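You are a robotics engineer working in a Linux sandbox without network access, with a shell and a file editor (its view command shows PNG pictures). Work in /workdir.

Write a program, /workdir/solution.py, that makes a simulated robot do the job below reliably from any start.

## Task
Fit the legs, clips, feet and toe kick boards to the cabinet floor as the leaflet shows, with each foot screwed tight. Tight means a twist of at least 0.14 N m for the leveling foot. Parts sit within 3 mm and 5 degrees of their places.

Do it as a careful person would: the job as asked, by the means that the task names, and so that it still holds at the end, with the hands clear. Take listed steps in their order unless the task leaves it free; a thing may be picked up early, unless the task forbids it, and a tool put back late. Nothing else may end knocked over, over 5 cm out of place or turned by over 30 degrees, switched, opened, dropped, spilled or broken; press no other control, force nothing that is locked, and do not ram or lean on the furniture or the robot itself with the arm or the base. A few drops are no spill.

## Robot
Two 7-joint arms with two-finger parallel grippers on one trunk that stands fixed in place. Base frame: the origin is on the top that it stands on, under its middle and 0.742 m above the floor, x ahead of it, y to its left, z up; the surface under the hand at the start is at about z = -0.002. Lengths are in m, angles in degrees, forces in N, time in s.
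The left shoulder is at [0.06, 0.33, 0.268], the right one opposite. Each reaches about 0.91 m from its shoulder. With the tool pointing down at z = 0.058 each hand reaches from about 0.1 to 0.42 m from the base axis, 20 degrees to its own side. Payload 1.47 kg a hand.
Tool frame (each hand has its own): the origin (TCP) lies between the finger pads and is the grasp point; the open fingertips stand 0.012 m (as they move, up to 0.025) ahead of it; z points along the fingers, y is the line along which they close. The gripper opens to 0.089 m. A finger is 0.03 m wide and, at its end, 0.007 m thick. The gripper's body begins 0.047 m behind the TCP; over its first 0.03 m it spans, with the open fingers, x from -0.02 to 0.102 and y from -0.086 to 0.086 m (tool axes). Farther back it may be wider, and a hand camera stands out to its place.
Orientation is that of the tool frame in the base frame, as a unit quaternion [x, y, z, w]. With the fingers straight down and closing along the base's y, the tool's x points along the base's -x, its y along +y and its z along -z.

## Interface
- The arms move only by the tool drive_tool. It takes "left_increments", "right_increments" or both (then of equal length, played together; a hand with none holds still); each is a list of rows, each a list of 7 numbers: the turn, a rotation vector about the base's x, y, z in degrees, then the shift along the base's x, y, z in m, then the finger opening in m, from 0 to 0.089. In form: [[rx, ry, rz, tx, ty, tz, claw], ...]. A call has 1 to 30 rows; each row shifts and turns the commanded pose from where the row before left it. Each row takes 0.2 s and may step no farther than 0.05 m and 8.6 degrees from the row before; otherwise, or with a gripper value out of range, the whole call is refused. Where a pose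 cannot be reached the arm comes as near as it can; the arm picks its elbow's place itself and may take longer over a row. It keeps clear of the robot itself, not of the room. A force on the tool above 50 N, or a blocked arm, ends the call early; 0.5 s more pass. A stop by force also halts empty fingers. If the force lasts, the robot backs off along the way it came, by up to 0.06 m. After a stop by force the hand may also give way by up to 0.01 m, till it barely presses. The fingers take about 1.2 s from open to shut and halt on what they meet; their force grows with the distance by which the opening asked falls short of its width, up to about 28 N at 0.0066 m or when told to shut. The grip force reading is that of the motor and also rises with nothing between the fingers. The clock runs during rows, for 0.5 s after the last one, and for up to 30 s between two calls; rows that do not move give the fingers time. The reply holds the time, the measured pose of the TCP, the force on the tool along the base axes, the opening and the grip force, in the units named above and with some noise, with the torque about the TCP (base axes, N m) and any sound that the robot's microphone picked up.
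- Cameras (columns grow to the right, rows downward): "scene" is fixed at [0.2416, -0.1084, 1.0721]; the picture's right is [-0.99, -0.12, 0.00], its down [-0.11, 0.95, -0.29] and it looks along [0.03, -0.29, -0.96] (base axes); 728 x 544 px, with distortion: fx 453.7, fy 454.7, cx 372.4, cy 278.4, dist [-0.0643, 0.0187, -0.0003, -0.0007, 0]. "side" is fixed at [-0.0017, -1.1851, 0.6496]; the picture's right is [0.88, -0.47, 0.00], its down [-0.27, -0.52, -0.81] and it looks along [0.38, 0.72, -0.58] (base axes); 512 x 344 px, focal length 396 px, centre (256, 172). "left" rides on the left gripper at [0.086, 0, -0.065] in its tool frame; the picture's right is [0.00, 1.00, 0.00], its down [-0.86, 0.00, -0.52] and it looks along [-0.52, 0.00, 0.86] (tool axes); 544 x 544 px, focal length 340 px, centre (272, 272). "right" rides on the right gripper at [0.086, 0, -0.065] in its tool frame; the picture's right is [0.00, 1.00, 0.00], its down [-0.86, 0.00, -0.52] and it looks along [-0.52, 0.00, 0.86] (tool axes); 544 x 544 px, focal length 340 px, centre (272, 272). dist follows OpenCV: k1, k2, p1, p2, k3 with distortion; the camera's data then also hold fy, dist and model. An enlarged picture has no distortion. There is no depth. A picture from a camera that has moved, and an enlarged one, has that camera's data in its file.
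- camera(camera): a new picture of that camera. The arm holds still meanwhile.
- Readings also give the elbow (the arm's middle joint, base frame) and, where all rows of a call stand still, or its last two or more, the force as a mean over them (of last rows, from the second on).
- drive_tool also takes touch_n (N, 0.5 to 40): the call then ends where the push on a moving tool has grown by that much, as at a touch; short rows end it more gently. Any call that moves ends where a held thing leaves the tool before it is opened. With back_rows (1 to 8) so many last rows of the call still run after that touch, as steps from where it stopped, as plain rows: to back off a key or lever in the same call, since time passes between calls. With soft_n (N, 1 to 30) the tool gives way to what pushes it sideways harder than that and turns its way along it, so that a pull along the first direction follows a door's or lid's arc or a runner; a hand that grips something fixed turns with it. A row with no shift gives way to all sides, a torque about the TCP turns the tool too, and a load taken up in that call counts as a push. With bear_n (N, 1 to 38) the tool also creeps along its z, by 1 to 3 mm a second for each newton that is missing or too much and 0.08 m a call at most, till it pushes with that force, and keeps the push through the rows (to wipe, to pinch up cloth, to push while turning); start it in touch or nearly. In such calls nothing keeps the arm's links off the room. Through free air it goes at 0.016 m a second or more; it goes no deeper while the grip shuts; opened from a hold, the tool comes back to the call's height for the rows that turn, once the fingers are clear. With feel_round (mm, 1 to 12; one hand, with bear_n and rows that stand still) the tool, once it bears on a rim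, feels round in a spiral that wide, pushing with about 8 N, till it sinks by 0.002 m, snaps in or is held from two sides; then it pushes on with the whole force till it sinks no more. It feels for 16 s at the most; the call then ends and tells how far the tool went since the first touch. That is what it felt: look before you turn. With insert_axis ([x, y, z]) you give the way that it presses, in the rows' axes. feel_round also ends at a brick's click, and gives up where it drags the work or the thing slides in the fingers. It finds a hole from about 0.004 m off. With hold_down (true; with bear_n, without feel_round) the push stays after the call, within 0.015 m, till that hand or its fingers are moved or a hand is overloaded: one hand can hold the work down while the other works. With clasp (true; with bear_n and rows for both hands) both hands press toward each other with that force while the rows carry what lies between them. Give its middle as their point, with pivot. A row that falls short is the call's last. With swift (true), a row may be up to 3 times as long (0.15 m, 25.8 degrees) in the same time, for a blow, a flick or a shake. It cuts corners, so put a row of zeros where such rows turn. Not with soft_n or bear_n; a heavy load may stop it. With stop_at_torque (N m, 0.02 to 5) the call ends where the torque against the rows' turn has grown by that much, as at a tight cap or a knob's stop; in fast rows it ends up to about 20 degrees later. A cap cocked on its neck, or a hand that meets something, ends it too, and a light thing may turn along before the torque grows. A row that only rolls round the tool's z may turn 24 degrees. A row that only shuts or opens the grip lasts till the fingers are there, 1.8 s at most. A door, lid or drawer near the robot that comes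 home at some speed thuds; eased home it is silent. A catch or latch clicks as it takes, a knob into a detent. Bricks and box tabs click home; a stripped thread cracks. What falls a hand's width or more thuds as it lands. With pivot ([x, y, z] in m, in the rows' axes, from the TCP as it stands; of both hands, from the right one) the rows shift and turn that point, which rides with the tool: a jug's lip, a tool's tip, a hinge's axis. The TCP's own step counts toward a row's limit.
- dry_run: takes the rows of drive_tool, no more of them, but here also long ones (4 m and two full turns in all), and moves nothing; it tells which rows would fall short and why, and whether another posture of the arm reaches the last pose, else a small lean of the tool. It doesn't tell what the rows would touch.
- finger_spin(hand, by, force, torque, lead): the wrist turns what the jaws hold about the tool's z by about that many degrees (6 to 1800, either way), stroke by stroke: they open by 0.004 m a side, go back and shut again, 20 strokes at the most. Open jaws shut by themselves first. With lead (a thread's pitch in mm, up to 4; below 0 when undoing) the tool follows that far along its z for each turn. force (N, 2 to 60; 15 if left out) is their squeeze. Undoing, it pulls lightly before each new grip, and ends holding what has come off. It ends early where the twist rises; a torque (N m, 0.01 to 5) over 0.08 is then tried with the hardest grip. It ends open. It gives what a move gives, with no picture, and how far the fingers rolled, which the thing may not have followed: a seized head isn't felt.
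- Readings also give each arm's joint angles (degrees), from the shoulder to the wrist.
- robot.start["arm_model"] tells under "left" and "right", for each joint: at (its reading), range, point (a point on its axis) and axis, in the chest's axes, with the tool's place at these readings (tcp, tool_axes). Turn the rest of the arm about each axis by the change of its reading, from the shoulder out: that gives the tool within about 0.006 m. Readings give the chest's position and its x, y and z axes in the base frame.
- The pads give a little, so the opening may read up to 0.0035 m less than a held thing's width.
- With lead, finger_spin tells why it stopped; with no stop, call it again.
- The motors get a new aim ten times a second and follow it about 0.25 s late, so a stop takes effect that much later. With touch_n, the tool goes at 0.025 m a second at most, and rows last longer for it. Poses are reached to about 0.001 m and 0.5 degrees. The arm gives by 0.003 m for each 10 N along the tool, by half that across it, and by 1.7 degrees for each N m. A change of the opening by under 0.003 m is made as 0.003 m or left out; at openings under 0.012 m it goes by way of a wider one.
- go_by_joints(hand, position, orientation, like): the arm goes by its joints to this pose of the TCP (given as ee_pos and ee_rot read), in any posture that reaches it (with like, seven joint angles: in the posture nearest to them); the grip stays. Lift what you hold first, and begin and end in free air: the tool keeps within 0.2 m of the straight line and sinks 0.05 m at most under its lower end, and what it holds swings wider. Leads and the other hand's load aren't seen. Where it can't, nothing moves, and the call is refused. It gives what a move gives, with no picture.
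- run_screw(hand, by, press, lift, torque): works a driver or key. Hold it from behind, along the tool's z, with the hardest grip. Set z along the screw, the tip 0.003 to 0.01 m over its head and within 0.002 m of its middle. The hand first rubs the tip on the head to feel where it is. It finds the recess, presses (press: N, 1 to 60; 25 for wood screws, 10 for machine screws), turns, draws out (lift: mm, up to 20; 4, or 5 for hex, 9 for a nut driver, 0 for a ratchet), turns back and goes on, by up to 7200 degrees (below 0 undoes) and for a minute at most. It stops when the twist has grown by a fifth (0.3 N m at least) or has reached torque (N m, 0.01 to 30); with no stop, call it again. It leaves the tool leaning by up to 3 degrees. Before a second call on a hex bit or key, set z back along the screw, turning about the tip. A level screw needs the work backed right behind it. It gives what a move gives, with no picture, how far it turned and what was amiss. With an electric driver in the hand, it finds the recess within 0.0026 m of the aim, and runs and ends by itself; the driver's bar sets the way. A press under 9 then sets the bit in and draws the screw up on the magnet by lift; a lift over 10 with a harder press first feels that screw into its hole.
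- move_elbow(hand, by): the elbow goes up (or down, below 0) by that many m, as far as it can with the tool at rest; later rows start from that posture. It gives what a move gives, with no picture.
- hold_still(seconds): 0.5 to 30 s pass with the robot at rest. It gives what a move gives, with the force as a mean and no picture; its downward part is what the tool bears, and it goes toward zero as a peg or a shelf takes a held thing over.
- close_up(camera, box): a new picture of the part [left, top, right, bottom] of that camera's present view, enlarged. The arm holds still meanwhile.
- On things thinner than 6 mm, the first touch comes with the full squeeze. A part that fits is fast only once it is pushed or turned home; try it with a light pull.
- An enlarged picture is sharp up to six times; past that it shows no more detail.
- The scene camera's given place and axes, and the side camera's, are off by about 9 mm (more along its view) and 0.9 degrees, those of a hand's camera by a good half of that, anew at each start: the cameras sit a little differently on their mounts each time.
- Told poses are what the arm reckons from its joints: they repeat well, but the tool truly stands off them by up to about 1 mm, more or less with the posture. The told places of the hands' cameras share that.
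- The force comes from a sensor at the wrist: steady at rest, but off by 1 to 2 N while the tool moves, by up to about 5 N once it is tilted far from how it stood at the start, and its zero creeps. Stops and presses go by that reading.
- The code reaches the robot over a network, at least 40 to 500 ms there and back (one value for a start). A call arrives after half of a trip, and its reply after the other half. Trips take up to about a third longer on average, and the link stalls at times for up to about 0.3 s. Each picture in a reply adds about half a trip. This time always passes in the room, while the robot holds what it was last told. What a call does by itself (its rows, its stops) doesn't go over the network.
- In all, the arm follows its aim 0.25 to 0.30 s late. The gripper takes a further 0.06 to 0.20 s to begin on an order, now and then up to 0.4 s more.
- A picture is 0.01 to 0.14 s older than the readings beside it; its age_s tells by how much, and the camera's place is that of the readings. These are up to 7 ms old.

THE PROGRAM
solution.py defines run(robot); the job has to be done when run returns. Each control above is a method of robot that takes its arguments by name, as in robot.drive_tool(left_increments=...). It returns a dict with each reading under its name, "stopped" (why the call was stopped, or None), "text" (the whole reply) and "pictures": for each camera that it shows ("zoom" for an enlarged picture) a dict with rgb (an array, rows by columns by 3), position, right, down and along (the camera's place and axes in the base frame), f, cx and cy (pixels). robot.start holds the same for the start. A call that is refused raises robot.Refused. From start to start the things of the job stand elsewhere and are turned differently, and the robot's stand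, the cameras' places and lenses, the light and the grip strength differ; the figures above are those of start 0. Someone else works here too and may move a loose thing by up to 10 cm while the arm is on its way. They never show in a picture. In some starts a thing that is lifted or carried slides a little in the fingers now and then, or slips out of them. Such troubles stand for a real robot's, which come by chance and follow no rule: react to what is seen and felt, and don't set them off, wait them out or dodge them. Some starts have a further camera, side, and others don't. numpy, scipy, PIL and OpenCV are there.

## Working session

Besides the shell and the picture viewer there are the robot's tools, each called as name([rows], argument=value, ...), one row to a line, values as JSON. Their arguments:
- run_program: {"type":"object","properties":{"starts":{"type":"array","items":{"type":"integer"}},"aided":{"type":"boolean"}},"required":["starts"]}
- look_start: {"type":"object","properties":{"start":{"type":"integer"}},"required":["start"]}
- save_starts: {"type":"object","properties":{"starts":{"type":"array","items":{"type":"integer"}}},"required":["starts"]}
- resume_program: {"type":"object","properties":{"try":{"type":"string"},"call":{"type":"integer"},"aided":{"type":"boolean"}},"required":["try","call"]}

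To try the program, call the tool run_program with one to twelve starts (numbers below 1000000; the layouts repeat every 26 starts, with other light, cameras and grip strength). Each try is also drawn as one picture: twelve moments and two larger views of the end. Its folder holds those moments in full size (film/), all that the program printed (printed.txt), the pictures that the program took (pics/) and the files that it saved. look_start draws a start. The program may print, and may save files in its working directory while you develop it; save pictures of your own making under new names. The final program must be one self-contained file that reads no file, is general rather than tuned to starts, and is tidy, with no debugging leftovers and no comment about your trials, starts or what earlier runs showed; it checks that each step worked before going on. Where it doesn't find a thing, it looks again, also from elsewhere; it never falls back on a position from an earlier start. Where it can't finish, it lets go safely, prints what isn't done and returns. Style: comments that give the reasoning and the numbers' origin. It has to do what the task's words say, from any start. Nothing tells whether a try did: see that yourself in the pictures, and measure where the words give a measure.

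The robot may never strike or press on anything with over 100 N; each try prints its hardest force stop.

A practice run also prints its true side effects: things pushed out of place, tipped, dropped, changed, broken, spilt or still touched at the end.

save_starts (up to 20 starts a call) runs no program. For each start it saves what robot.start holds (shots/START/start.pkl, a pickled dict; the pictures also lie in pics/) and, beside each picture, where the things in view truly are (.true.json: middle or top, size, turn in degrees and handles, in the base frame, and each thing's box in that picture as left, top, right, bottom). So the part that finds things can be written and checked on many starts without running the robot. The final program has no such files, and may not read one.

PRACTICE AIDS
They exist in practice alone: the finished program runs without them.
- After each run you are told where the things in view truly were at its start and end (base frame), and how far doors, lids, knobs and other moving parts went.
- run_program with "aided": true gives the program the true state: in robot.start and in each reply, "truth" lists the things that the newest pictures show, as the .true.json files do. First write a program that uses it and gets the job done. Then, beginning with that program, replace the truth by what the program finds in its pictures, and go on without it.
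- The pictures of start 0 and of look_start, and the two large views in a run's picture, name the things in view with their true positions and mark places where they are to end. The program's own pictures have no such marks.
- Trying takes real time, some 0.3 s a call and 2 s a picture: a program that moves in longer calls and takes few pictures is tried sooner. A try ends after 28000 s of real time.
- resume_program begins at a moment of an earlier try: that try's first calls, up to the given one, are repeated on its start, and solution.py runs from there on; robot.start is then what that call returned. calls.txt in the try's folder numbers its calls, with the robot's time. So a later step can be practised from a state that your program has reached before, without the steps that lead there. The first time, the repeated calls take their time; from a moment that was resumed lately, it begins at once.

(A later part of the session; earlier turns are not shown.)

```bash
cd /workdir && cat src/40_vision.py src/45_scene.py
```

```text
# ---------------------------------------------------------------- seeing

# Colours as ranges of log(red / green), log(blue / green) and log(green), less the green mat's:
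# that takes out the light and the camera's cast. Read from pictures of each material.
COLOURS = {'mat': ((-0.10, -0.05, -1.0), (0.05, 0.03, 0.4)),
           'wood': ((0.18, -0.45, -0.8), (0.50, -0.14, 0.8)),
           'black': ((0.13, 0.03, -3.0), (0.25, 0.14, 0.05)),
           'grey': ((0.11, 0.06, -0.1), (0.22, 0.14, 0.5)),
           'white': ((0.12, -0.02, 0.35), (0.25, 0.17, 1.2))}
COLOUR_FADE = np.float32([0.06, 0.05, 0.3])  # Beyond its range a colour fades out over this.
ABOVE = np.array([0, 0, 3000.0])
CORNERS = np.array(list(itertools.product((-1, 1), repeat=3)))


def tones(rgb):
    red, green, blue = cv2.split(np.log(cv2.GaussianBlur(np.float32(rgb), (0, 0), 0.9) + 4))
    # Near the top of the scale (log 259 = 5.55) things are brighter than they read.
    return np.dstack([red - green, blue - green, green + 2 * np.maximum(green - 5.4, 0)])


def faint(brightness):
    """The step in grey levels that counts as half an edge; the grain makes a third of it."""
    return 3 + 0.065 * brightness


def sample(image, pixels):
    """The image at these sub-pixel places (a 2D array of them)."""
    return cv2.remap(image, np.float32(pixels), None, cv2.INTER_LINEAR,
                     borderMode=cv2.BORDER_REPLICATE)


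def told_pose(picture):
    pose = shift(*1000 * np.array(picture['position']))
    axes = np.array([picture['right'], picture['down'], picture['along']]).T
    pose[:3, :3] = Rotation.from_matrix(axes).as_matrix()
    return pose


class Camera:
    """A hand's camera: where it is said to sit, how far it is off that, and how it shows the mat."""

    def __init__(self, picture, tool):
        self.mount = inv(tool) @ told_pose(picture)
        self.error = np.eye(4)
        self.mats = []

    def mat_tone(self, tone):
        """The cast stays the same, but the exposure changes from picture to picture."""
        tone = tone[::4, ::4]
        green = (tone[..., 0] + tone[..., 1] < -0.18) & (tone[..., 0] < -0.06)
        if green.mean() > 0.15 or not self.mats:
            self.mats.append(np.median(tone[green], 0))
        return np.float32([*np.median(self.mats, 0)[:2], self.mats[-1][2]])


class View:
    """A picture, with the robot's own parts (balls) marked in it."""

    def __init__(self, picture, camera, balls):
        self.camera, self.told = camera, told_pose(picture)
        # The told centre counts from the picture's corner, OpenCV from its first pixel's middle.
        self.f, self.centre = picture['f'], np.array([picture['cx'], picture['cy']]) - 0.5
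        self.shape = picture['rgb'].shape[1::-1]
        tone = tones(picture['rgb'])
        self.tone = tone - camera.mat_tone(tone)
        # Grey parts can be just as bright as the mat, so hue gets more weight than brightness.
        mix = np.float32([[0.33, 0.33, 0.33], [1.5, -1.5, 0], [0, -0.8, 0.8]])
        self.image = cv2.GaussianBlur(np.float32(picture['rgb']), (0, 0), 0.7) @ mix.T
        self.balls = balls
        self.mark_robot()

    def mark_robot(self):
        self.robot_depth = np.full(self.tone.shape[:2], 1e4, np.float32)
        pixels, depths = self.project(self.balls[:, :3])
        for i in np.argsort(-depths):
            radius = 1.15 * self.balls[i, 3]
            if depths[i] > 2 * radius and np.abs(pixels[i]).max() < 5000:
                cv2.circle(self.robot_depth, tuple(map(int, pixels[i])),
                           int(radius * self.f / depths[i]), float(depths[i]), -1)

    def pose(self):
        return self.told @ self.camera.error

    def project(self, points):
        pose = self.pose()
        local = (points - pose[:3, 3]) @ pose[:3, :3]
        return local[..., :2] / np.maximum(local[..., 2:], 1) * self.f + self.centre, local[..., 2]

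    def sees(self, points, blocks=()):
        """Which points are in the picture and hidden neither by the robot nor by these blocks."""
        pixels, depths = self.project(points)
        seen = ((pixels > 4) & (pixels < np.subtract(self.shape, 5))).all(1) & (depths > 20)
        if seen.any():
            seen &= depths < sample(self.robot_depth, pixels[None].round())[0]
            eye, middle = self.pose()[:3, 3], points.mean(0)
            line, spread = unit(middle - eye), norm(points - middle, axis=1).max()
            for block in blocks:
                off = block.pose[:3, 3] - eye
                if norm(off - off @ line * line) < spread + norm(block.half):
                    seen &= ~block.hides(points, eye, -0.5)
        return seen

    def likeness(self, colour, pixels=None):
        """From 0 to 1, how well the picture has this colour: all over, or at these places."""
        tone = self.tone if pixels is None else sample(self.tone, pixels)
        low, high = np.float32(COLOURS[colour])
        beyond = np.maximum(low - tone, tone - high) / COLOUR_FADE
        return np.clip(1 - np.maximum(np.maximum(beyond[..., 0], beyond[..., 1]), beyond[..., 2]),
                       0, 1)

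    def outline(self, kind, pose, blocks):
        if not self.sees(apply(pose, kind.skin[::7])).any():
            return (), ()
        points, across = kind.outline(pose, self.pose()[:3, 3])
        seen = self.sees(points, blocks)
        return points[seen], across[seen]

    def evidence(self, kind, known, table):
        """For the coarse search, a small picture and the matrix that projects into it. It holds
        the kind's colour, the heading of level edges (as cosine and sine of twice the angle) and
        a weight, which is 0 on the robot and on what the known things account for."""
        weight = self.robot_depth > 5000
        for thing in known:
            covered = np.zeros(weight.shape, np.uint8)
            for block in thing.blocks():
                pixels, depths = self.project(apply(block.pose, block.half * CORNERS))
                if depths.min() > 10 and block.pose[2, 3] > table:
                    cv2.fillConvexPoly(covered, cv2.convexHull(np.int32(pixels)), 1)
            if kind.colour not in thing.kind.marks and thing.kind is not LEAFLET:
                covered[cv2.dilate(self.likeness(kind.colour), np.ones((7, 7))) > 0.5] = 0
            weight &= cv2.dilate(covered, np.ones((3, 3))) == 0
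        pose = self.pose()
        size = min(int(self.shape[0] * (pose[2, 3] - table) / self.f * 2 / kind.grain), 544)
        scale = size / self.shape[0]
        image, like, weight = (cv2.resize(np.float32(each), None, fx=scale, fy=scale,
                                          interpolation=cv2.INTER_AREA)
                               for each in (self.image, self.likeness(kind.colour), weight))
        f, (cx, cy) = self.f * scale, (self.centre + 0.5) * scale - 0.5
        v, u = np.indices(like.shape, np.float32)[..., None]
        du, dv = cv2.Sobel(image, -1, 1, 0) / 4, cv2.Sobel(image, -1, 0, 1) / 4
        right, down, along = np.complex64(pose[0, :3] + 1j * pose[1, :3])
        edge = ((du * right + dv * down - (du * (u - cx) + dv * (v - cy)) / f * along) ** 2).sum(2)
        edge /= np.abs(edge) + faint(image[..., 0]) ** 2
        return (np.float32(np.dstack([like, edge.real, edge.imag, weight > 0]) * weight[..., None]),
                np.array([[f, 0, cx], [0, f, cy], [0, 0, 1]]) @ inv(pose)[:3])

    def find_edges(self, points, across, colour, reach):
        """For each point: how far across (mm) the picture's edge is, how clear it is (0 to 1)
        and how large a pixel is there. Near edges with the thing's colour inside are preferred."""
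        pixel = self.project(points)[1] / self.f
        reach = np.maximum(reach, 2.5 * pixel)
        count = int(np.clip(np.median(reach / pixel), 5, 30))
        steps = np.arange(-count - 1, count + 2) / count
        offsets = steps * reach[:, None]
        pixels = self.project(points[:, None] + offsets[..., None] * across[:, None])[0]
        # The contrast over two pixels, averaged along the edge to quieten the grain.
        way = unit(pixels[:, -1:] - pixels[:, :1])
        side = 2 * way[..., ::-1] * [1, -1]
        span = way * np.maximum(reach / count / pixel, 1)[:, None, None]
        contrast = norm(sum(sample(self.image, pixels + k * side + span)
                            - sample(self.image, pixels + k * side - span)
                            for k in (-1, 0, 1)), axis=2) / 3
        before, here, after = contrast[:, :-2], contrast[:, 1:-1], contrast[:, 2:]
        weak = faint(sample(self.image, pixels[:, 1:-1])[..., 0])
        clear = (here >= before) * (here > after) * here ** 2 / (here ** 2 + weak ** 2)
        inside = self.likeness(colour, pixels[:, 1:-1] - 1.5 * span)
        pick = (clear * (0.5 + inside) * np.exp(-1.5 * steps[1:-1] ** 2)).argmax(1)
        pick = np.arange(len(points)), pick
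        peak = (before - after)[pick] / (2 * (before + after - 2 * here)[pick] - 1e-6)
        return offsets[:, 1:-1][pick] + np.clip(peak, -1, 1) * reach / count, clear[pick], pixel


def levers(frame, points, across):
    """How far each point goes across its edge for a unit step in each of a frame's six ways."""
    points, across = (points - frame[:3, 3]) @ frame[:3, :3], across @ frame[:3, :3]
    return np.c_[across, np.radians(np.cross(points, across))]


def fit(kind, pose, views, blocks, play, reaches, frame=None, cameras=()):
    """Moves a thing till its edges lie on those in the views (Gauss-Newton), and returns its pose.

    play: how far off it may be in the six ways of `frame` (by default level, at its middle).
    reaches: how far to look for edges in each round.  cameras: their errors are fitted too.
    """
    frame = shift(*Thing(kind, pose).middle()) if frame is None else frame
    # The task gives a hand camera's error as about 5 mm and 0.5 degrees.
    firmness = np.concatenate([play, *[(4, 4, 4, 0.5, 0.5, 0.5)] * len(cameras)]) ** -2.0
    state = np.concatenate([np.zeros(6), *[step_to(np.eye(4), each.error) for each in cameras]])
    in_frame = inv(frame) @ pose
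    for reach in reaches:
        rows, misses, weights, scales = [], [], [], []
        for view in views:
            points, across = view.outline(kind, pose, blocks)
            if len(points) < 8:
                continue
            miss, clear, pixel = view.find_edges(points, across, kind.colour, reach)
            rows.append(np.hstack([levers(frame, points, across),
                                   *[-levers(view.pose(), points, across) * (each is view.camera)
                                     for each in cameras]]))
            misses.append(miss)
            # An edge is found to about a pixel, and the shapes are right to about 0.3 mm.
            weights.append(clear / (pixel ** 2 + 0.3 ** 2))
            scales.append(np.maximum(reach / 3, 0.7 * pixel))
        if not rows:
            break
        rows = np.vstack(rows)
        misses, weights, scales = map(np.concatenate, (misses, weights, scales))
        step = np.zeros(len(state))
        for width in (3, 1.5, 1, 1):  # Edges that disagree with the rest count less and less.
            weighted = rows.T * weights / (1 + ((misses - rows @ step) / scales / width) ** 2) ** 2
            step = np.linalg.solve(weighted @ rows + np.diag(firmness),
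                                   weighted @ misses - firmness * state)
        state += step
        pose = frame @ moved(np.eye(4), state[:6]) @ in_frame
        for camera, error in zip(cameras, state[6:].reshape(-1, 6)):
            camera.error = moved(np.eye(4), error)
    return pose


def edge_match(kind, pose, views, blocks, rough=False):
    """From 0 to 1, how much of the thing's outline the views show in place."""
    slack = kind.grain * (0.75 if rough else 0.25)
    # Edges are summed by their heading, so that one long line doesn't pass for a whole outline.
    # A handful of points proves nothing either, so ten misses are added.
    found, wanted = np.zeros((2, 2)), 5 * np.eye(2)
    for view in views:
        points, across = view.outline(kind, pose, blocks)
        if len(points) >= 8:
            miss, clear, pixel = view.find_edges(points, across, kind.colour, 2 * slack)
            hits = clear * np.exp(-0.5 * (miss / np.maximum(pixel, slack)) ** 2)
            found += across[:, :2].T * hits @ across[:, :2]
            wanted += across[:, :2].T @ across[:, :2]
    return np.sqrt(abs(det(found)) / det(wanted))


def match(kind, pose, views, blocks, rough=False):
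    """From 0 to 1, how well the views show the thing there: edges in place, and colours right."""
    views = [view for view in views if view.sees(apply(pose, kind.skin[::7])).any()]
    shares = []
    for colour in kind.marks:
        values = []
        for view in views:
            marks = kind.tops(colour, pose, view.pose()[:3, 3])
            marks = marks[view.sees(marks, blocks)]
            if len(marks):
                values.extend(view.likeness(colour, view.project(marks[None])[0])[0])
        shares += [np.mean(values)] if values else []
    return edge_match(kind, pose, views, blocks, rough) * np.mean(shares or [0])


def guesses(kind, views, known, table, area):
    """For each way that a kind of thing can lie, its likeliest poses in an area (two corners).

    The views are laid over each other on level planes. On the plane through a real edge or top
    face they agree, and there the thing's outline is tried at each place and heading.
    """
    grain = kind.grain
    rim = int(kind.size * 0.75 / grain) + 2
    low = np.array(area[0]) - rim * grain
    nx, ny = (np.subtract(area[1], area[0]) / grain).astype(int) + 1
    evidence = [view.evidence(kind, known, table) for view in views]

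    @functools.cache
    def plane(level):
        grid = np.array([[grain, 0, low[0]], [0, grain, low[1]],
                         [0, 0, table + level * grain], [0, 0, 1]])
        *sums, weight = cv2.split(sum(
            cv2.warpPerspective(image, lens @ grid, (nx + 2 * rim, ny + 2 * rim),
                                flags=cv2.INTER_LINEAR | cv2.WARP_INVERSE_MAP)
            for image, lens in evidence))
        return np.array(sums) / (weight + 0.5)

    def at(points):
        for i, j, level in np.round(points / grain).astype(int) + [rim, rim, 0]:
            yield plane(level)[:, j:j + ny, i:i + nx]

    for rest in kind.rests:
        points, across = kind.outline(rest, ABOVE)
        tops = kind.tops(kind.colour, rest, ABOVE)[:24]
        some = np.random.default_rng(0).permutation(len(points))[:70]
        period = 360 / kind.spins if abs(rest[2, 2]) > 0.99 else 360
        best, best_yaw = np.zeros((2, ny, nx), np.float32)
        for yaw in np.arange(0, period, np.degrees(3 * grain / kind.size)):
            spin = turn('z', yaw)
            angles = np.float32(2 * (np.arctan2(across[some, 1], across[some, 0]) + np.radians(yaw)))
            edges = sum(cell[1] * np.cos(angle) + cell[2] * np.sin(angle)
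                        for cell, angle in zip(at(apply(spin, points[some])), angles)) / len(some)
            score = edges * sum(cell[0] for cell in at(apply(spin, tops))) / len(tops)
            best_yaw[score > best] = yaw
            best = np.maximum(best, score)
        peaks = np.argwhere((best == cv2.dilate(best, np.ones((7, 7)))) & (best > 0.04))
        yield [shift(area[0][0] + i * grain, area[0][1] + j * grain, table)
               @ turn('z', float(best_yaw[j, i])) @ rest
               for j, i in peaks[np.argsort(-best[tuple(peaks.T)])[:80]]]
# ---------------------------------------------------------------- what is where

# What stands on the table at the robot's own place, sized from pictures: the camera pole with
# its foot and bracket, and each arm's flange and cable plug.
FIXTURES = [cylinder(104, -20, 48, -5), box(185, 56, -20, 104, -30),
            cylinder(46, 0, 1000).at(shift(-8, 0, 100) @ turn('y', -11.7))]
FIXTURES += [block for y in (-330, 330)
             for block in (cylinder(128, -20, 25, 60, y), box(70, 70, -20, 110, -5, y))]

WORK_AREA = (-70, -950), (560, 560)  # As far as the arms reach with the tool down.
FRONT_AREA = (400, -950), (800, 900)  # Behind the work, where the leaflets are propped up.
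CONVINCING = 0.3  # Real things match by 0.4 to 0.8, chance likenesses by less than this.
ON_TABLE = 1, 1, 0, 0, 0, 1  # In which of the six ways a thing on the table can be off.


class Scene:
    """The things on the table, as last seen."""

    def __init__(self):
        self.things = []
        self.table = 0.0
        self.floor = None
        self.unseen = [box(600, 2400, 0, 275, 740)]  # Room for leaflets, till they are found.

    def all(self, kind):
        return [thing for thing in self.things if thing.kind is kind]

    def loose(self, kind):
        return [thing for thing in self.all(kind) if thing.seat is None]

    def free_seats(self, kind):
        return [seat for seat in SEATS[kind]
                if not any(thing.seat is seat for thing in self.things)]

    def blocks(self, *without):
        return FIXTURES + self.unseen + [block for thing in self.things if thing not in without
                                         for block in thing.blocks()]

    def obstacles(self, *without):
        return self.blocks(*without) + [box(3000, 3000, -99, self.table - 1)]

    def skyline(self, *without, top=np.inf):
        """What long moves avoid: also the height of a board all over, since things get moved."""
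        return self.blocks(*without) + [box(3000, 3000, -99, min(self.table + 100, top))]

    def height(self, thing):
        """How far a part that is set in stands above its seat."""
        return thing.pose[2, 3] - self.floor.pose[2, 3] - thing.seat[2, 3]

    def move(self, thing, pose):
        for fitted in self.things if thing is self.floor else ():
            if fitted.seat is not None:
                fitted.pose = pose @ inv(thing.pose) @ fitted.pose
        thing.pose = pose

    def confirm(self, thing, views, needed=CONVINCING):
        """Whether the views show a thing about where it was; if so, its pose is updated."""
        kind, blocks = thing.kind, self.blocks(thing)
        if thing.seat is None:
            score, pose = settle(kind, thing.pose, views, blocks)
        else:
            score, pose = settle_over(kind, self.floor.pose @ thing.seat, views, blocks)
        if score > CONVINCING:
            self.move(thing, pose)
            thing.home = thing.home and self.height(thing) < 4.5  # Heights are seen to 2 mm.
        return score > needed

    def in_sight(self, thing, views):
        """Whether two of the views are near enough to a thing, and would show most of its top."""
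        tops = thing.kind.tops(thing.kind.colour, thing.pose, thing.pose[:3, 3] + ABOVE)
        return sum(view.sees(tops, self.blocks(thing)).mean() > 0.6
                   for view in views if apart(view.pose(), thing.pose) < 600) > 1

    def refresh(self, views, area):
        """Drops what the views ought to show and don't, and searches for all that is missing."""
        floor = self.floor
        if not self.confirm(floor, views) and self.in_sight(floor, views):
            for pose in next(guesses(FLOOR, views, [], self.table, square(floor.middle(), 150)))[:1]:
                score, pose = settle(FLOOR, pose, views, FIXTURES)
                if score > CONVINCING:
                    self.move(floor, pose @ turn('z', 180 * (pose[:, 0] @ floor.pose[:, 0] < 0)))
        for thing in list(self.things):
            # Fitted parts hide and shade each other, and one that was felt home needs less proof.
            if (thing.kind not in (FLOOR, LEAFLET) and self.in_sight(thing, views)
                    and not self.confirm(thing, views, CONVINCING * (0.6 if thing.home else 1))):
                self.things.remove(thing)
        for kind in SEATS:
            for seat in self.free_seats(kind):
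                thing = Thing(kind, floor.pose @ seat)
                thing.seat = seat
                if len(self.all(kind)) < kind.count and self.confirm(thing, views):
                    self.things.append(thing)
        for kind in BOARD, STAND, HOLDER, LEG, CLIP, FOOT:
            self.search(kind, views, area)
        for kind in SEATS:
            self.search(kind, views, square(floor.middle(), 160), level=18)

    def complete(self):
        return all(len(self.all(kind)) == kind.count for kind in SEATS)

    def taken(self, kind, pose):
        """Whether a known thing is already where this one would be."""
        tops = kind.tops(kind.colour, pose, pose[:3, 3] + ABOVE)
        alike = [block for thing in self.all(kind) for block in thing.blocks()]
        return (np.mean(clearance(tops[:, None], np.zeros(1), self.blocks()) < 2) > 0.3
                or np.mean(clearance(apply(pose, kind.skin)[:, None], np.zeros(1), alike) < 1) > 0.05)

    def search(self, kind, views, area, level=0):
        """Adds the things of a kind that the views show and that aren't known yet."""
        missing = kind.count - len(self.all(kind))
        found = []
        for poses in guesses(kind, views, self.things, self.table + level, area) if missing else ():
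            poses = [pose for pose in poses if not self.taken(kind, pose)][:15]
            poses.sort(key=lambda pose: -match(kind, pose, views, self.blocks(), rough=True))
            for pose in poses[:missing + 2]:
                best = settle(kind, pose, views, self.blocks())
                for twin in kind.twins if best[0] > CONVINCING / 2 else ():
                    best = max(best, settle(kind, best[1] @ twin, views, self.blocks()), key=first)
                found.append(best)
        for score, pose in sorted(found, key=first, reverse=True):
            if (score > CONVINCING and len(self.all(kind)) < kind.count
                    and not self.taken(kind, pose)):
                self.things.append(Thing(kind, pose))
        if 0 < kind.count - len(self.all(kind)) < missing:
            self.search(kind, views, area, level)  # Clear finds may have crowded out faint ones.


def settle(kind, pose, views, blocks):
    """From a rough pose on the table to the best one near it; returns its match first."""
    reaches = kind.grain * np.array([2, 1.5, 1, 0.5, 0.3])
    pose = fit(kind, pose, views, blocks, 3 * np.array(ON_TABLE) + 0.003, reaches)
    score = match(kind, pose, views, blocks)
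    if kind in SEATS and score > CONVINCING / 2 and len(views) > 2:
        # A part may lean on something. With three more ways to fit it always matches a bit better.
        leaning = fit(kind, pose, views, blocks, [3] * 6, reaches[1:])
        better = match(kind, leaning, views, blocks)
        if better > 1.15 * score:
            return better, leaning
    return score, pose


def settle_over(kind, seated, views, blocks):
    """The same for a part in its seat, or anywhere on the straight way into it."""
    pose = max((seated @ shift(z=height) for height in range(0, ENTRY[kind], 4)),
               key=lambda pose: match(kind, pose, views, blocks, rough=True))
    pose = fit(kind, pose, views, blocks, (0.3, 0.3, 1, 0.003, 0.003, 1), (5, 3, 2, 1, 1))
    return match(kind, pose, views, blocks), pose


def square(point, half):
    return point[:2] - half, point[:2] + half
```

```bash
cd /workdir && cat src/50_motion.py src/60_looking.py
```

```text
# ---------------------------------------------------------------- moving

# The least clearances. The tool reaches a pose to 1 mm and things are located to about 1 mm; the
# elbow gets only to within some degrees of the posture asked; and the robot refuses to bring a
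# hand any nearer to its own links.
HAND_ROOM, ARM_ROOM, SELF_ROOM = 2.5, 15.0, 12.0
TRAVEL_ROOM = 22.0  # Extra on long moves, which cut corners.
# The arms' columns as the robot reckons them, sized from where dry_run refuses to go.
COLUMNS = [cylinder(*size, 60, y) for y in (-330, 330)
           for size in ((116, 0, 300), (143, 34, 100), (126, 100, 160))]


def elbow_up(postures):
    """Postures with the elbow low, at the side or behind, are hard to get into and out of."""
    return (np.abs(postures[:, 2]) < 70) & (postures[:, 1] > -80)


class Mover:
    """Moves the arms clear of the things in the scene; the robot itself doesn't."""

    def __init__(self, robot, scene):
        self.robot, self.scene = robot, scene
        self.arms = [Arm('right', -1), Arm('left', 1)]
        self.busy = self.arms[0]  # The one that moved last.
        self.random = np.random.default_rng(0)
        for arm in self.arms:
            arm.read(robot.start)

    def other(self, arm):
        return self.arms[arm is self.arms[0]]

    def call(self, control, **arguments):
        try:
            reply = getattr(self.robot, control)(**arguments)
        except self.robot.Refused as refusal:
            raise Refusal(f'{control} was refused: {refusal}') from None
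        for arm in self.arms if 'left_ee_pos' in reply else ():
            arm.read(reply)
        for arm in self.arms:
            if arm.held and arm.width < arm.grip.width / 2:
                lost, arm.held = arm.held, None
                self.scene.things.remove(lost)
                raise Setback(f'a {lost.kind.name} slipped out of the fingers')
        return reply

    def drive(self, arm, *ends, pace=25.0, swing=8.0, **guards):
        """Straight tool moves through these poses, `pace` mm or `swing` degrees a row at most.
        Returns whether one of the guards (options of drive_tool) ended them."""
        rows = []
        for start, end in zip((arm.tool, *ends), ends):
            step = step_to(start, end)
            count = int(max(norm(step[:3]) / pace, norm(step[3:]) / swing) - 1e-6) + 1
            rows += [np.r_[step[3:] / count, step[:3] / count / 1000, arm.opening / 1000]] * count
        for i in range(0, len(rows), 30):
            increments = {f'{arm.name}_increments': np.round(rows[i:i + 30], 6).tolist()}
            stopped = self.call('drive_tool', **increments, **guards)['stopped']
            if stopped and not guards:
                raise Setback(stopped)
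            if stopped:
                return True
        return False

    def rise(self, arm, height, **options):
        return self.drive(arm, shift(z=height) @ arm.tool, **options)

    def lift_clear(self, arm):
        """Goes straight up till the hand and its load are above all things on the table."""
        height = self.scene.table + 150 - apply(arm.tool, arm.load()[:, :3])[:, 2].min()
        if self.room(arm, arm.joints, arm.load(), self.scene.unseen) < 0:
            height = max(height, 60)
        if height > 0:
            self.rise(arm, height, pace=12)

    def roll(self, arm, angle, **options):
        """Turns the tool about the upright through it, anticlockwise from above."""
        count = int(np.ceil(abs(angle) / options['swing']))
        return self.drive(arm, *[moved(arm.tool, [0, 0, 0, 0, 0, angle * (i + 1) / count])
                                 for i in range(count)], **options)

    def fingers(self, arm, opening):
        arm.opening = opening
        self.drive(arm, arm.tool)

    def room(self, arm, postures, balls, blocks, now=False):
        """For each posture, the clearance to spare with these balls in the hand. The other arm is
        taken as it stands `now`, or else as parked."""
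        frames = arm.frames(postures)
        hand = apply(frames[:, 6], balls[:, :3]), balls[:, 3]
        other = self.other(arm)
        there = other.frames(other.joints if now else other.parked)
        other_balls = hand_balls(WIDEST)[::3]
        other_hand = apply(there[:, 6], other_balls[:, :3]), other_balls[:, 3]
        links = arm.shells(frames, range(1, 6))
        wrist, shoulder = arm.shells(frames, (4, 5)), arm.shells(frames, (0, 1))
        own = np.min([clearance(*hand, COLUMNS),
                      ball_gap(*hand, *arm.shells(frames, range(1, 5))),
                      ball_gap(*wrist, *shoulder) - SELF_ROOM,
                      ball_gap(*hand, *other.shells(there)),
                      ball_gap(*links, *other.shells(there)) - ARM_ROOM,
                      ball_gap(*links, *other_hand) - FAR], 0)
        return np.min([own - SELF_ROOM, clearance(*links, blocks) - ARM_ROOM,
                       clearance(*hand, blocks) - HAND_ROOM], 0)

    def room_to(self, arm, tool):
        """The clearance to spare at the end of a straight move from where the arm is."""
        path = arm.follow(arm.joints, tool)
        if path is None:
            return -FAR
        return self.room(arm, path[-1], hand_balls(arm.width), self.scene.obstacles(arm.held))[0]

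    def reach(self, arm, poses, balls, blocks):
        """A joint path for a straight move from the first pose to the last, and the clearance that
        it has to spare; or None. It is worked out backward, since the end is the tight part."""
        postures = arm.postures(poses[-1])
        postures = postures[elbow_up(postures)]
        # With joints 3 and 5 near zero the elbow is highest and the wrist far from its stops.
        strain = (np.abs(postures) @ [0.05, 0, 0.3, 0, 0.1, 0, 0]
                  + np.maximum(np.abs(postures[:, [3, 6]]) - [172, 150], 0) @ [3, 1])
        for batch in np.array_split(np.argsort(strain), len(strain) // 50 + 1):
            room = self.room(arm, postures[batch], balls, blocks) if len(batch) else batch
            order = np.argsort(strain[batch] - 2 * np.minimum(room, TRAVEL_ROOM))
            for posture in postures[batch[order[room[order] >= 0]]][:20:4]:
                path = arm.follow(posture, poses[0])
                spare = -1 if path is None else self.room(arm, path, balls, blocks).min()
                if spare >= 0 and elbow_up(path).all():
                    return path[::-1], spare
        return None

    def route(self, arm, goal, straight):
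        """The postures to pass on the way to `goal`: none if it may go `straight` and can, else the
        shortest clear chain through random ones round both ends, most with the hand higher up."""
        balls = arm.load()
        lowest = apply(arm.frames([arm.joints, goal])[:, 6], balls[:, :3])[..., 2].min()
        blocks = self.scene.skyline(arm.held, top=lowest - TRAVEL_ROOM)
        start = arm.joints
        nodes = start + self.random.choice([0, 0.5, 1], (240, 1)) * (goal - start)
        nodes += (self.random.normal([0, -15, 0, -25, 0, 35, 0], [20, 20, 10, 25, 20, 25, 40],
                                     nodes.shape) * self.random.uniform(0.2, 1.2, (240, 1)))
        nodes = np.clip(nodes, LOWEST + 10, HIGHEST - 10)
        downward = arm.frames(nodes)[:, 6, 2, 2] < -0.5
        room = functools.partial(self.room, arm, balls=balls, blocks=blocks, now=True)
        ends = room([start, goal])

        def clear(a, b):
            way = np.linspace(a, b, int(np.abs(b - a).max() / 3) + 2)
            # A tight end is left gradually: a quarter mm more for each degree away from it.
            needed = [spare - 3 + np.abs(way - end).max(1) / 4
                      for end, spare in zip((start, goal), ends)]
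            return (room(way) >= np.minimum(np.min(needed, 0), TRAVEL_ROOM)).all()

        if straight and clear(start, goal):
            return [goal]
        roomy = room(nodes) > min(TRAVEL_ROOM, ends.min() + 10)
        nodes = np.vstack([start, goal, nodes[downward & roomy]])
        # A stop on the way takes as long as 40 degrees of travel.
        costs = np.abs(nodes[:, None] - nodes).max(2) + 40
        costs[0, 1] = costs[1, 0] = np.inf
        checked = set()
        while len(checked) < 400:
            before = dijkstra(costs, indices=1, return_predecessors=True)[1]
            chain = [0]
            while chain[-1] > 1 or len(chain) == 1:
                chain.append(before[chain[-1]])
            if chain[-1] < 0:
                break
            for a, b in zip(chain, chain[1:]):
                if (a, b) not in checked:
                    checked.add((a, b))
                    if not clear(nodes[a], nodes[b]):
                        costs[a, b] = costs[b, a] = np.inf
                        break
            else:
                return list(nodes[chain[1:]])
        return None

    def swing_through(self, arm, stops):
        """Goes by the joints through these postures; False if the robot refuses one."""
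        while stops:
            tools = arm.frames(np.linspace(arm.joints, stops[0], 9))[:, 6]
            way = tools[:, :3, 3]
            # go_by_joints takes another way if the tool strays 200 mm or sags 50 mm on this one.
            strays = norm(np.cross(way - way[0], unit(way[-1] - way[0])), axis=1).max()
            if strays > 150 or way[:, 2].min() < way[[0, -1], 2].min() - 35:
                stops.insert(0, (arm.joints + stops[0]) / 2)
                continue
            try:
                reply = self.call(
                    'go_by_joints', hand=arm.name, position=(way[-1] / 1000).tolist(),
                    orientation=Rotation.from_matrix(tools[-1, :3, :3]).as_quat().tolist(),
                    like=(stops.pop(0) * arm.signs).tolist())
            except Refusal:
                return False
            if reply['stopped']:
                raise Setback(reply['stopped'])
        return True

    def travel(self, arm, goal):
        """Brings an arm to a posture, with whatever its hand holds. The arms take turns."""
        if goal is not arm.parked:
            self.park(self.other(arm))
        self.busy = arm
        for attempt in range(6):
            stops = self.route(arm, goal, straight=not attempt)
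            if stops and self.swing_through(arm, stops):
                self.call('hold_still', seconds=0.5)  # The arm is not quite at rest yet.
                return
        raise Refusal(f'the {arm.name} arm has no clear way')

    def park(self, arm):
        if apart(arm.tool, arm.frames(arm.parked)[0, 6]) > 20:
            self.travel(arm, arm.parked)
# ---------------------------------------------------------------- looking

# Places for the hand cameras (x, y, z) with the tool's yaw and lean. Between them they show all
# that the arms can reach from at least three sides, also behind boards and beside the arms' feet.
STATIONS = {
    'right': [(110, -660, 430, -90, 20), (330, -770, 450, -130, 20), (320, -610, 420, 170, 20),
              (540, -640, 520, -100, 20), (520, -380, 520, -20, 20), (320, -460, 420, 0, 15),
              (320, -290, 420, 70, 20), (320, -120, 420, 150, 20), (170, -90, 430, 90, 15)],
    'left': [(300, 450, 450, 20, 20), (500, 270, 520, 90, 20), (330, 200, 420, 0, 15),
             (170, 90, 430, -90, 15), (320, 40, 420, -170, 20), (480, -40, 520, -90, 20),
             (290, -200, 430, -10, 20)]}


class Watcher:
    """Keeps the scene up to date. Only the hand cameras are used: they show finer detail than the
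    fixed ones, and their errors can be measured by turning them."""

    def __init__(self, scene, mover):
        self.mover, self.scene = mover, scene
        self.cameras = {arm: Camera(mover.robot.start['pictures'][arm.name], arm.tool)
                        for arm in mover.arms}
        self.overview, self.covers = [], []  # The survey's views, and the parts that lay in them.

    def picture(self, arm):
        picture = self.mover.call('camera', camera=arm.name)['pictures'][arm.name]
        return View(picture, self.cameras[arm],
                    np.vstack([each.balls() for each in self.mover.arms]))

    def visit(self, arm, tools):
        """The views with the tool at those of these poses that it can get to."""
        views = []
        for tool in tools:
            found = self.mover.reach(arm, [tool], arm.load(), self.scene.skyline(arm.held))
            if found:
                with contextlib.suppress(Refusal):
                    self.mover.travel(arm, found[0][0])
                    views.append(self.picture(arm))
        return views

    def sweep(self):
        """Views of the whole table."""
        views = []
        for arm in self.mover.arms[::-1]:
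            back = shift(*-self.cameras[arm].mount[:3, 3])
            views += self.visit(arm, [shift(x, y, z) @ down(yaw, lean) @ back
                                      for x, y, z, yaw, lean in STATIONS[arm.name]])
        return views

    def mat_points(self, margin):
        """Points of the work mat with this much more of it all round. What the survey showed in
        another colour, and isn't a part, may be tape or someone else's."""
        points = np.dstack(np.mgrid[40:560:10, -950:560:10, 0:1]) + [0, 0, self.scene.table]
        flat = points.reshape(-1, 3)
        mat = sum(view.likeness('mat', view.project(points)[0]).ravel() * view.sees(flat)
                  for view in self.overview) > 1.5
        mat |= clearance(flat[:, None], np.zeros(1), self.covers) < 20
        depth = distance_transform_edt(np.pad(mat.reshape(points.shape[:2]), 1), 10)[1:-1, 1:-1]
        return points[depth > margin]

    def around(self, arm, point, distance, count):
        """Views of a point from up to `count` sides that differ as much as they can."""
        # The point comes above the picture's middle, where the fingers don't hide it.
        ahead = apply(self.cameras[arm].mount, distance * np.array([0, -0.25, 1]))[0]
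        options = []
        for lean, yaw in itertools.product((0, -20), range(0, 360, 30)):
            tool = shift(*point) @ down(yaw, lean) @ shift(*-ahead)
            found = self.mover.reach(arm, [tool], arm.load(), self.scene.skyline(arm.held))
            if found and found[1] > TRAVEL_ROOM / 2:
                options.append((found[0][0, 6], tool))
        chosen = options[:1]
        while len(chosen) < min(count, len(options)):
            chosen.append(max(options, key=lambda option: min(
                norm(step_to(option[1], tool)[3:]) for _, tool in chosen)))
        chosen.sort(key=first, reverse=bool(arm.joints[6] > 0))
        return self.visit(arm, [tool for _, tool in chosen])

    def look_again(self, point):
        """Looks round a point and then, if a part is still missing, at the whole table."""
        views = []
        for arm in sorted(self.mover.arms, key=lambda arm: norm(arm.tool[:3, 3] - point)):
            if len(views) < 3:
                views += self.around(arm, point, 400, 4)
        if views:
            self.scene.refresh(views, square(point, 260))
        if not self.scene.complete():
            self.scene.refresh(views + self.sweep(), WORK_AREA)

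    def feel_table(self):
        """The table's height, from a touch on the bare middle of the 18 mm cabinet floor."""
        floor = self.scene.floor
        for arm, yaw in itertools.product(self.mover.arms, range(0, 360, 30)):
            tool = floor.pose @ shift(z=18 + fingertip(0)) @ down(yaw)
            found = self.mover.reach(arm, [shift(z=140) @ tool, shift(z=18) @ tool], hand_balls(0),
                                     self.scene.obstacles())
            if found and found[1] > TRAVEL_ROOM / 2:
                self.mover.travel(arm, found[0][0])
                arm.opening = 0
                self.mover.drive(arm, shift(z=18) @ tool, pace=15)
                if not self.mover.rise(arm, -36, pace=2, touch_n=3):
                    raise Setback('the cabinet floor was not felt where it was seen')
                height = arm.tool[2, 3] - fingertip(0) - 18
                self.mover.rise(arm, 140)
                self.mover.fingers(arm, WIDEST)
                return height
        raise Setback('the cabinet floor is out of reach')

    def calibrate(self, views, height_play):
        """Fits the cabinet floor and both cameras' errors at once: no other errors make one pose
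        agree with views from all sides."""
        floor = self.scene.floor
        floor.pose = fit(FLOOR, floor.pose, views, FIXTURES, (20, 20, height_play, 0.003, 0.003, 5),
                         (16, 12, 8, 5, 3, 2, 1, 1), cameras=list(self.cameras.values()))
        self.scene.table = floor.pose[2, 3]

    def survey(self):
        """Finds the cabinet floor, the cameras' errors, the table's height and all the things."""
        scene = self.scene
        views = self.sweep()
        rough = next(guesses(FLOOR, views, [], scene.table, WORK_AREA))
        if not rough:
            raise Setback('the cabinet floor is not to be seen')
        scene.floor = Thing(FLOOR, rough[0])
        scene.things = [scene.floor]
        self.calibrate(views, 0.003)
        for arm in self.mover.arms[::-1]:
            views += self.around(arm, scene.floor.middle(), 290, 4)
        # A camera that sits higher on the hand looks just like a lower table; a touch tells which.
        scene.floor.pose[2, 3] = self.feel_table()
        self.calibrate(views, 0.003)
        if match(FLOOR, scene.floor.pose, views, FIXTURES) < CONVINCING:
            raise Setback('the views of the cabinet floor do not agree')
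        for view in views:
            view.mark_robot()
        scene.unseen = []
        scene.search(LEAFLET, views, FRONT_AREA)
        scene.unseen = [box(600, 800, 0, 275, 740, 860)]  # Their row goes on out of sight.
        for kind in BOARD, STAND, HOLDER, LEG, CLIP, FOOT:
            scene.search(kind, views, WORK_AREA)
        self.overview = views
        self.covers = [block for kind in SEATS for part in scene.all(kind) for block in part.blocks()]
```

```bash
cd /workdir && cat src/70_grips.py src/90_job.py
```

```text
# ---------------------------------------------------------------- choosing grips

GAPE = 16.0  # The fingers come down this much wider than the thing.


class Grip(namedtuple('Grip', 'tool width fits')):
    """The tool's pose in a thing's frame and the width between the pads. A grip that `fits` is
    good for fitting the thing, the others only for setting it down where it is easier to take."""

    def balls(self):
        return np.vstack([hand_balls(self.width), hand_balls(self.width + GAPE)])


def grip_at(point, yaw, lean, beyond, width, fits, aside=0):
    """A grip with the fingertips `beyond` a point of the thing and `aside` from it."""
    return Grip(shift(*point) @ down(yaw, lean) @ shift(aside, 0, beyond - fingertip(width)),
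                width, fits)


def both(*sizes):
    return [sign * size for size in sizes for sign in ((1, -1) if size else (1,))]


def clip_grips():
    """A leaning finger stays back so far that its corner, 15 mm off its middle, is 2.4 mm above
    the table. Only pads beside the middle of the square can push a clip down without cocking it."""
    spans = (0, 0, 40.2), (10.4, 90, 60.9), (EYE, 0, 15.6)  # Across, lengthwise, and by the eye.
    for (x, yaw, width), aside, lean, side in itertools.product(
            spans, both(0, 10, 18), both(0, 15, 25, 35, 45), (0, 180)):
        beyond = (4.6 - 15 * abs(np.sin(np.radians(lean)))) / np.cos(np.radians(lean))
        # The pad's low corner has to lie well on the side face, or on the tip of the eye.
        off = abs(aside - 0.3 * lean)
        point = apply(shift(x, 0, 7) @ turn('z', yaw + side), np.array([aside, 0, 0]))[0]
        grip = grip_at(point, yaw + side, lean, beyond, width, not x and off < 5)
        balls = hand_balls(width)
        if (off < (12 if x else 19)
                and (CLIP.distance(apply(grip.tool, balls[:, :3])) > balls[:, 3] - 1).all()):
            yield grip


# The handiest come first. Leaning grips get at things close to an arm's foot and at things that
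# lie on their side.
GRIPS = {
    LEG: [grip_at((0, 0, 74), 0, lean, 24, 30, True) for lean in both(0, 20, 35, 50)]
    + [grip_at((0, 0, 58), 0, lean, beyond, 30, True) for beyond in (1.5, -4) for lean in both(45)]
    + [grip_at((0, 0, 42), 0, lean, 11, 30, False) for lean in both(90)],
    CLIP: list(clip_grips()),
    FOOT: [grip_at((0, 0, 29), 0, lean, 4.5, 43.8, abs(lean) < 40, aside)
           for aside in both(0, 7) for lean in both(0, 15, 30, 51, 70, 90, 105)]
    + [grip_at((0, 0, 8), 0, lean, 2, 14.6, False) for lean in both(135, 122, 148)],
    BOARD: [grip_at((x, 0, 85), yaw, lean, 24, 12, True)
            for x in both(0, 25, 50, 75, 100) for lean in both(0, 15, 30) for yaw in (0, 180)],
    FLOOR: [grip_at(place[:3, 3] + [0, 0, 9], yaw, 0, 5, 42, False)
            for place in SOCKETS[:2] for yaw in (0, 90, 180, 270)]}

# How the tool gets to a thing: the thing's pose (one of those that look alike), the posture high
# above it, that at the grip, and how far apart the two are.
Approach = namedtuple('Approach', 'pose high low rise')
Plan = namedtuple('Plan', 'thing arm grip goal')


class Planner:
    def __init__(self, scene, mover, watcher):
        self.mover, self.scene, self.watcher = mover, scene, watcher

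    def approaches(self, arm, thing, pose, grip):
        """The ways straight down to a thing at this pose, those with most room for the hand first."""
        poses = pose @ turn('z', np.arange(0, 360, 360 / thing.kind.spins))
        tools, balls = poses @ grip.tool, grip.balls()
        # The fingers close about level, and the tool is at most 60 degrees off straight down.
        poses = poses[(np.abs(tools[:, 2, 1]) < 0.14) & (tools[:, 2, 2] < -0.5)]
        if not len(poses):
            return
        centres = apply(poses @ grip.tool, balls[:, :3])
        room = clearance(centres, balls[:, 3], self.scene.blocks(thing))
        roomiest = np.argsort(-np.minimum(room, 20) - clearance(centres, balls[:, 3], COLUMNS) / 4)
        obstacles = self.scene.obstacles(thing)
        for pose in poses[roomiest[room[roomiest] >= HAND_ROOM]]:
            for rise in 140, 90:  # The first lifts a thing over all others.
                tool = pose @ grip.tool
                found = self.mover.reach(arm, [shift(z=rise) @ tool, tool], balls, obstacles)
                if found:
                    yield Approach(pose, found[0][0], found[0][-1], rise)
                    break

    def stroke(self, arm, foot, posture):
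        """How many degrees the tool can turn a foot clockwise from this posture."""
        tool, postures = arm.frames(posture)[0, 6], [posture]
        for angle in range(10, 330, 10):
            path = arm.follow(postures[-1], moved(tool, [0, 0, 0, 0, 0, -angle]))
            if path is None:
                break
            postures.append(path[-1])
        room = self.mover.room(arm, postures, GRIPS[FOOT][0].balls(), self.scene.obstacles(foot))
        return 10 * int(np.argmin(np.r_[room[1:] >= min(room[0], 0), False]))

    def approach(self, arm, thing, pose, grip):
        """The best way down; to a foot on its thread, the one that leaves the longest stroke."""
        ways = self.approaches(arm, thing, pose, grip)
        if thing.kind is FOOT and thing.seat is not None:
            return max(ways, key=lambda way: self.stroke(arm, thing, way.low), default=None)
        return next(ways, None)

    def over(self, seat):
        """Just above a seat, so that the parts that form it are no obstacle to the fingertips."""
        return shift(z=3) @ self.scene.floor.pose @ seat

    def takes(self, thing, pose, grips):
        """The arms and grips with which a thing can be taken."""
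        arms = sorted(self.mover.arms, key=lambda arm: max(
            norm(arm.shoulder - each[:3, 3]) for each in (pose, self.scene.floor.pose)))
        pairs = sorted(((arm, grip) for grip in grips for arm in arms),
                       key=lambda pair: thing.tries.count((pair[0], id(pair[1]))) // 2)
        return ((arm, grip) for arm, grip in pairs if self.approach(arm, thing, pose, grip))

    def regrip(self, thing):
        """A plan for gripping a part in its seat. A foot is screwed by rolling the tool, so it has
        to be held along its axis."""
        grips = [grip for grip in GRIPS[thing.kind] if grip.fits]
        for arm, grip in self.takes(thing, thing.pose, grips[:1] if thing.kind is FOOT else grips):
            return Plan(thing, arm, grip, thing.seat)
        return None

    def direct(self, thing, pose=None):
        """A plan that brings a thing from its pose, or this one, straight to a free seat."""
        pose = thing.pose if pose is None else pose
        for arm, grip in self.takes(thing, pose, [each for each in GRIPS[thing.kind] if each.fits]):
            # Each arm leaves the other one the seats that are nearest to it.
            other = self.mover.other(arm).shoulder
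            for seat in sorted(self.scene.free_seats(thing.kind),
                               key=lambda seat: -norm(self.over(seat)[:3, 3] - other)):
                if self.approach(arm, thing, self.over(seat), grip):
                    return Plan(thing, arm, grip, seat)
        return None

    def spots(self, thing):
        """Places of bare mat to set a thing down on, the roomiest first."""
        points = self.watcher.mat_points(thing.kind.size / 2 + 10)
        room = np.min([block.distance(points) for block in self.scene.blocks(thing)]
                      + [norm(points[:, :2] - arm.shoulder[:2], axis=1) - 130
                         for arm in self.mover.arms], 0) - thing.kind.size / 2
        away = norm(points - self.scene.floor.middle(), axis=1)
        chosen = []
        for i in np.argsort(away / 8 - np.minimum(room, 100)):
            if room[i] > 25 and all(norm(points[i] - each) > 60 for each in chosen):
                chosen.append(points[i])
                yield shift(*points[i])

    def resting_place(self, arm):
        """Where to put a held thing down: as it lay before, on bare mat or else where it lay."""
        thing = arm.held
        rest = max(thing.kind.layings, key=lambda rest: rest[2, :3] @ thing.pose[2, :3])
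        for spot, yaw in itertools.product(itertools.islice(self.spots(thing), 6), range(0, 360, 45)):
            goal = spot @ turn('z', yaw) @ rest
            if self.approach(arm, thing, goal, arm.grip):
                return goal
        return thing.pose

    def detour(self, thing):
        """A plan that sets a thing down where it can be fitted from, or at least more upright."""
        kind = thing.kind
        takes = list(itertools.islice(self.takes(thing, thing.pose, GRIPS[kind]), 6))
        spots = list(itertools.islice(self.spots(thing), 10)) if takes else []
        fallback = None
        for rest, spot, yaw in itertools.product(kind.layings, spots, range(0, 360, 45)):
            goal = spot @ turn('z', yaw) @ rest
            for arm, grip in takes:
                if self.approach(arm, thing, goal, grip):
                    if self.direct(thing, goal):
                        return Plan(thing, arm, grip, goal)
                    if goal[2, 2] > thing.pose[2, 2] + 0.3:
                        fallback = fallback or Plan(thing, arm, grip, goal)
                    break
        return fallback

    def hemmed_in(self, thing):
        """Whether a part could no longer be taken once the legs stand in their sockets."""
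        unseen = self.scene.unseen
        self.scene.unseen = unseen + [block.at(self.over(seat)) for kind in (LEG, CLIP, FOOT)
                                      for seat in SEATS[kind] for block in kind.blocks]
        free = any(self.takes(thing, thing.pose, GRIPS[thing.kind]))
        self.scene.unseen = unseen
        return not free

    def roomier_floor(self):
        """A plan that slides the cabinet floor away from an arm's foot, or None if it has room.
        The hand can turn freely only from 165 mm off an arm's axis; 40 mm is still in place."""
        floor = self.scene.floor
        seats = np.array([seat[:3, 3] for seat in SEATS[LEG] + SEATS[BOARD]])

        def cramp(pose):
            nearest = min(norm(apply(pose, seats)[:, :2] - arm.shoulder[:2], axis=1).min()
                          for arm in self.mover.arms)
            return max(165 - nearest, 0) + apart(pose, floor.pose) / 10

        def gap(pose):
            return clearance(apply(pose, FLOOR.skin)[None], np.zeros(len(FLOOR.skin)),
                             self.scene.blocks(floor))[0]

        goals = [shift(*way * far) @ floor.pose for far in (10, 20, 30, 40)
                 for way in turn('z', np.arange(0, 360, 15))[:, :3, 0]]
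        for goal in sorted(goals, key=cramp):
            if cramp(goal) > cramp(floor.pose) - 3:
                return None
            if gap(goal) > min(gap(floor.pose), 8):
                for arm, grip in self.takes(floor, floor.pose, GRIPS[FLOOR]):
                    if self.approach(arm, floor, goal, grip):
                        return Plan(floor, arm, grip, goal)
        return None
# ---------------------------------------------------------------- the job

PATIENCE = 7  # After so many setbacks with no further part fitted, the job is given up.


class Job:
    """The order of the work, and what to do when a step goes wrong."""

    def __init__(self, robot):
        self.scene = Scene()
        self.mover = Mover(robot, self.scene)
        self.watcher = Watcher(self.scene, self.mover)
        self.planner = Planner(self.scene, self.mover, self.watcher)
        self.fitter = Fitter(self.scene, self.mover, self.watcher, self.planner)
        self.surveyed = False

    def advance(self, kind):
        """Does the next step for one kind of part; False if none is left."""
        scene, planner, fitter = self.scene, self.planner, self.fitter
        started = [thing for thing in scene.all(kind)
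                   if thing.seat is not None and not thing.home and len(thing.tries) < 3]
        if not started and not scene.free_seats(kind):
            return False
        for things, make_plan, carry_out in ((started, planner.regrip, fitter.finish),
                                             (scene.loose(kind), planner.direct, fitter.fit_part),
                                             (scene.loose(kind), planner.detour, fitter.move_aside)):
            for plan in filter(None, map(make_plan, things)):
                carry_out(plan)
                return True
        raise Setback(f'no {kind.name} can be found and reached')

    def work(self):
        if not self.surveyed:
            self.watcher.survey()
            self.surveyed = True
            plan = self.planner.roomier_floor()
            if plan:
                self.fitter.slide_floor(plan)
        if self.scene.free_seats(LEG):
            later = self.scene.loose(CLIP) + self.scene.loose(FOOT)
            for plan in filter(None, map(self.planner.detour, filter(self.planner.hemmed_in, later))):
                self.fitter.move_aside(plan)
        while any(map(self.advance, SEATS)):
            pass
        self.watcher.look_again(self.scene.floor.middle())
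        if any(map(self.advance, SEATS)):
            raise Setback('the last look showed that more was to be done')

    def free_hands(self):
        """Opens each hand or sets down what it carries, and lifts it clear of the work."""
        for arm in self.mover.arms:
            if not arm.held and not arm.opening:
                self.fitter.let_go(arm)
            self.mover.lift_clear(arm)
            if arm.held:
                self.fitter.set_down(arm, self.planner.resting_place(arm))

    def missing(self):
        return {kind.name: kind.count - sum(thing.home for thing in self.scene.all(kind))
                for kind in SEATS}

    def persevere(self):
        """Works, and after each setback looks again where it came, till nothing more helps."""
        trouble, setbacks = None, []
        while len(setbacks) < 5 * PATIENCE and setbacks.count(self.missing()) < PATIENCE:
            try:
                self.free_hands()
                if self.surveyed:
                    self.watcher.look_again(trouble)
                self.work()
                return
            except Setback as setback:
                print(f'Setback: {setback}.')
                trouble = np.r_[self.mover.busy.tool[:2, 3], self.scene.table]
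                setbacks.append(self.missing())

    def retire(self):
        """Leaves both hands empty and clear of the work, as far as each step allows."""
        with contextlib.suppress(Setback):
            self.free_hands()
        for arm in self.mover.arms:
            with contextlib.suppress(Setback):
                if arm.held:  # No way to a free place: it is lowered onto whatever is below.
                    self.mover.rise(arm, self.scene.table - arm.tool[2, 3], pace=3, touch_n=4)
                    self.fitter.let_go(arm)
                    self.mover.lift_clear(arm)
                self.mover.park(arm)


def run(robot):
    job = Job(robot)
    job.persevere()
    job.retire()
    undone = [f'{name} ({count} of them)' for name, count in job.missing().items() if count]
    print(f'Not fitted: {", ".join(undone)}.' if undone else 'All parts are fitted.')
```

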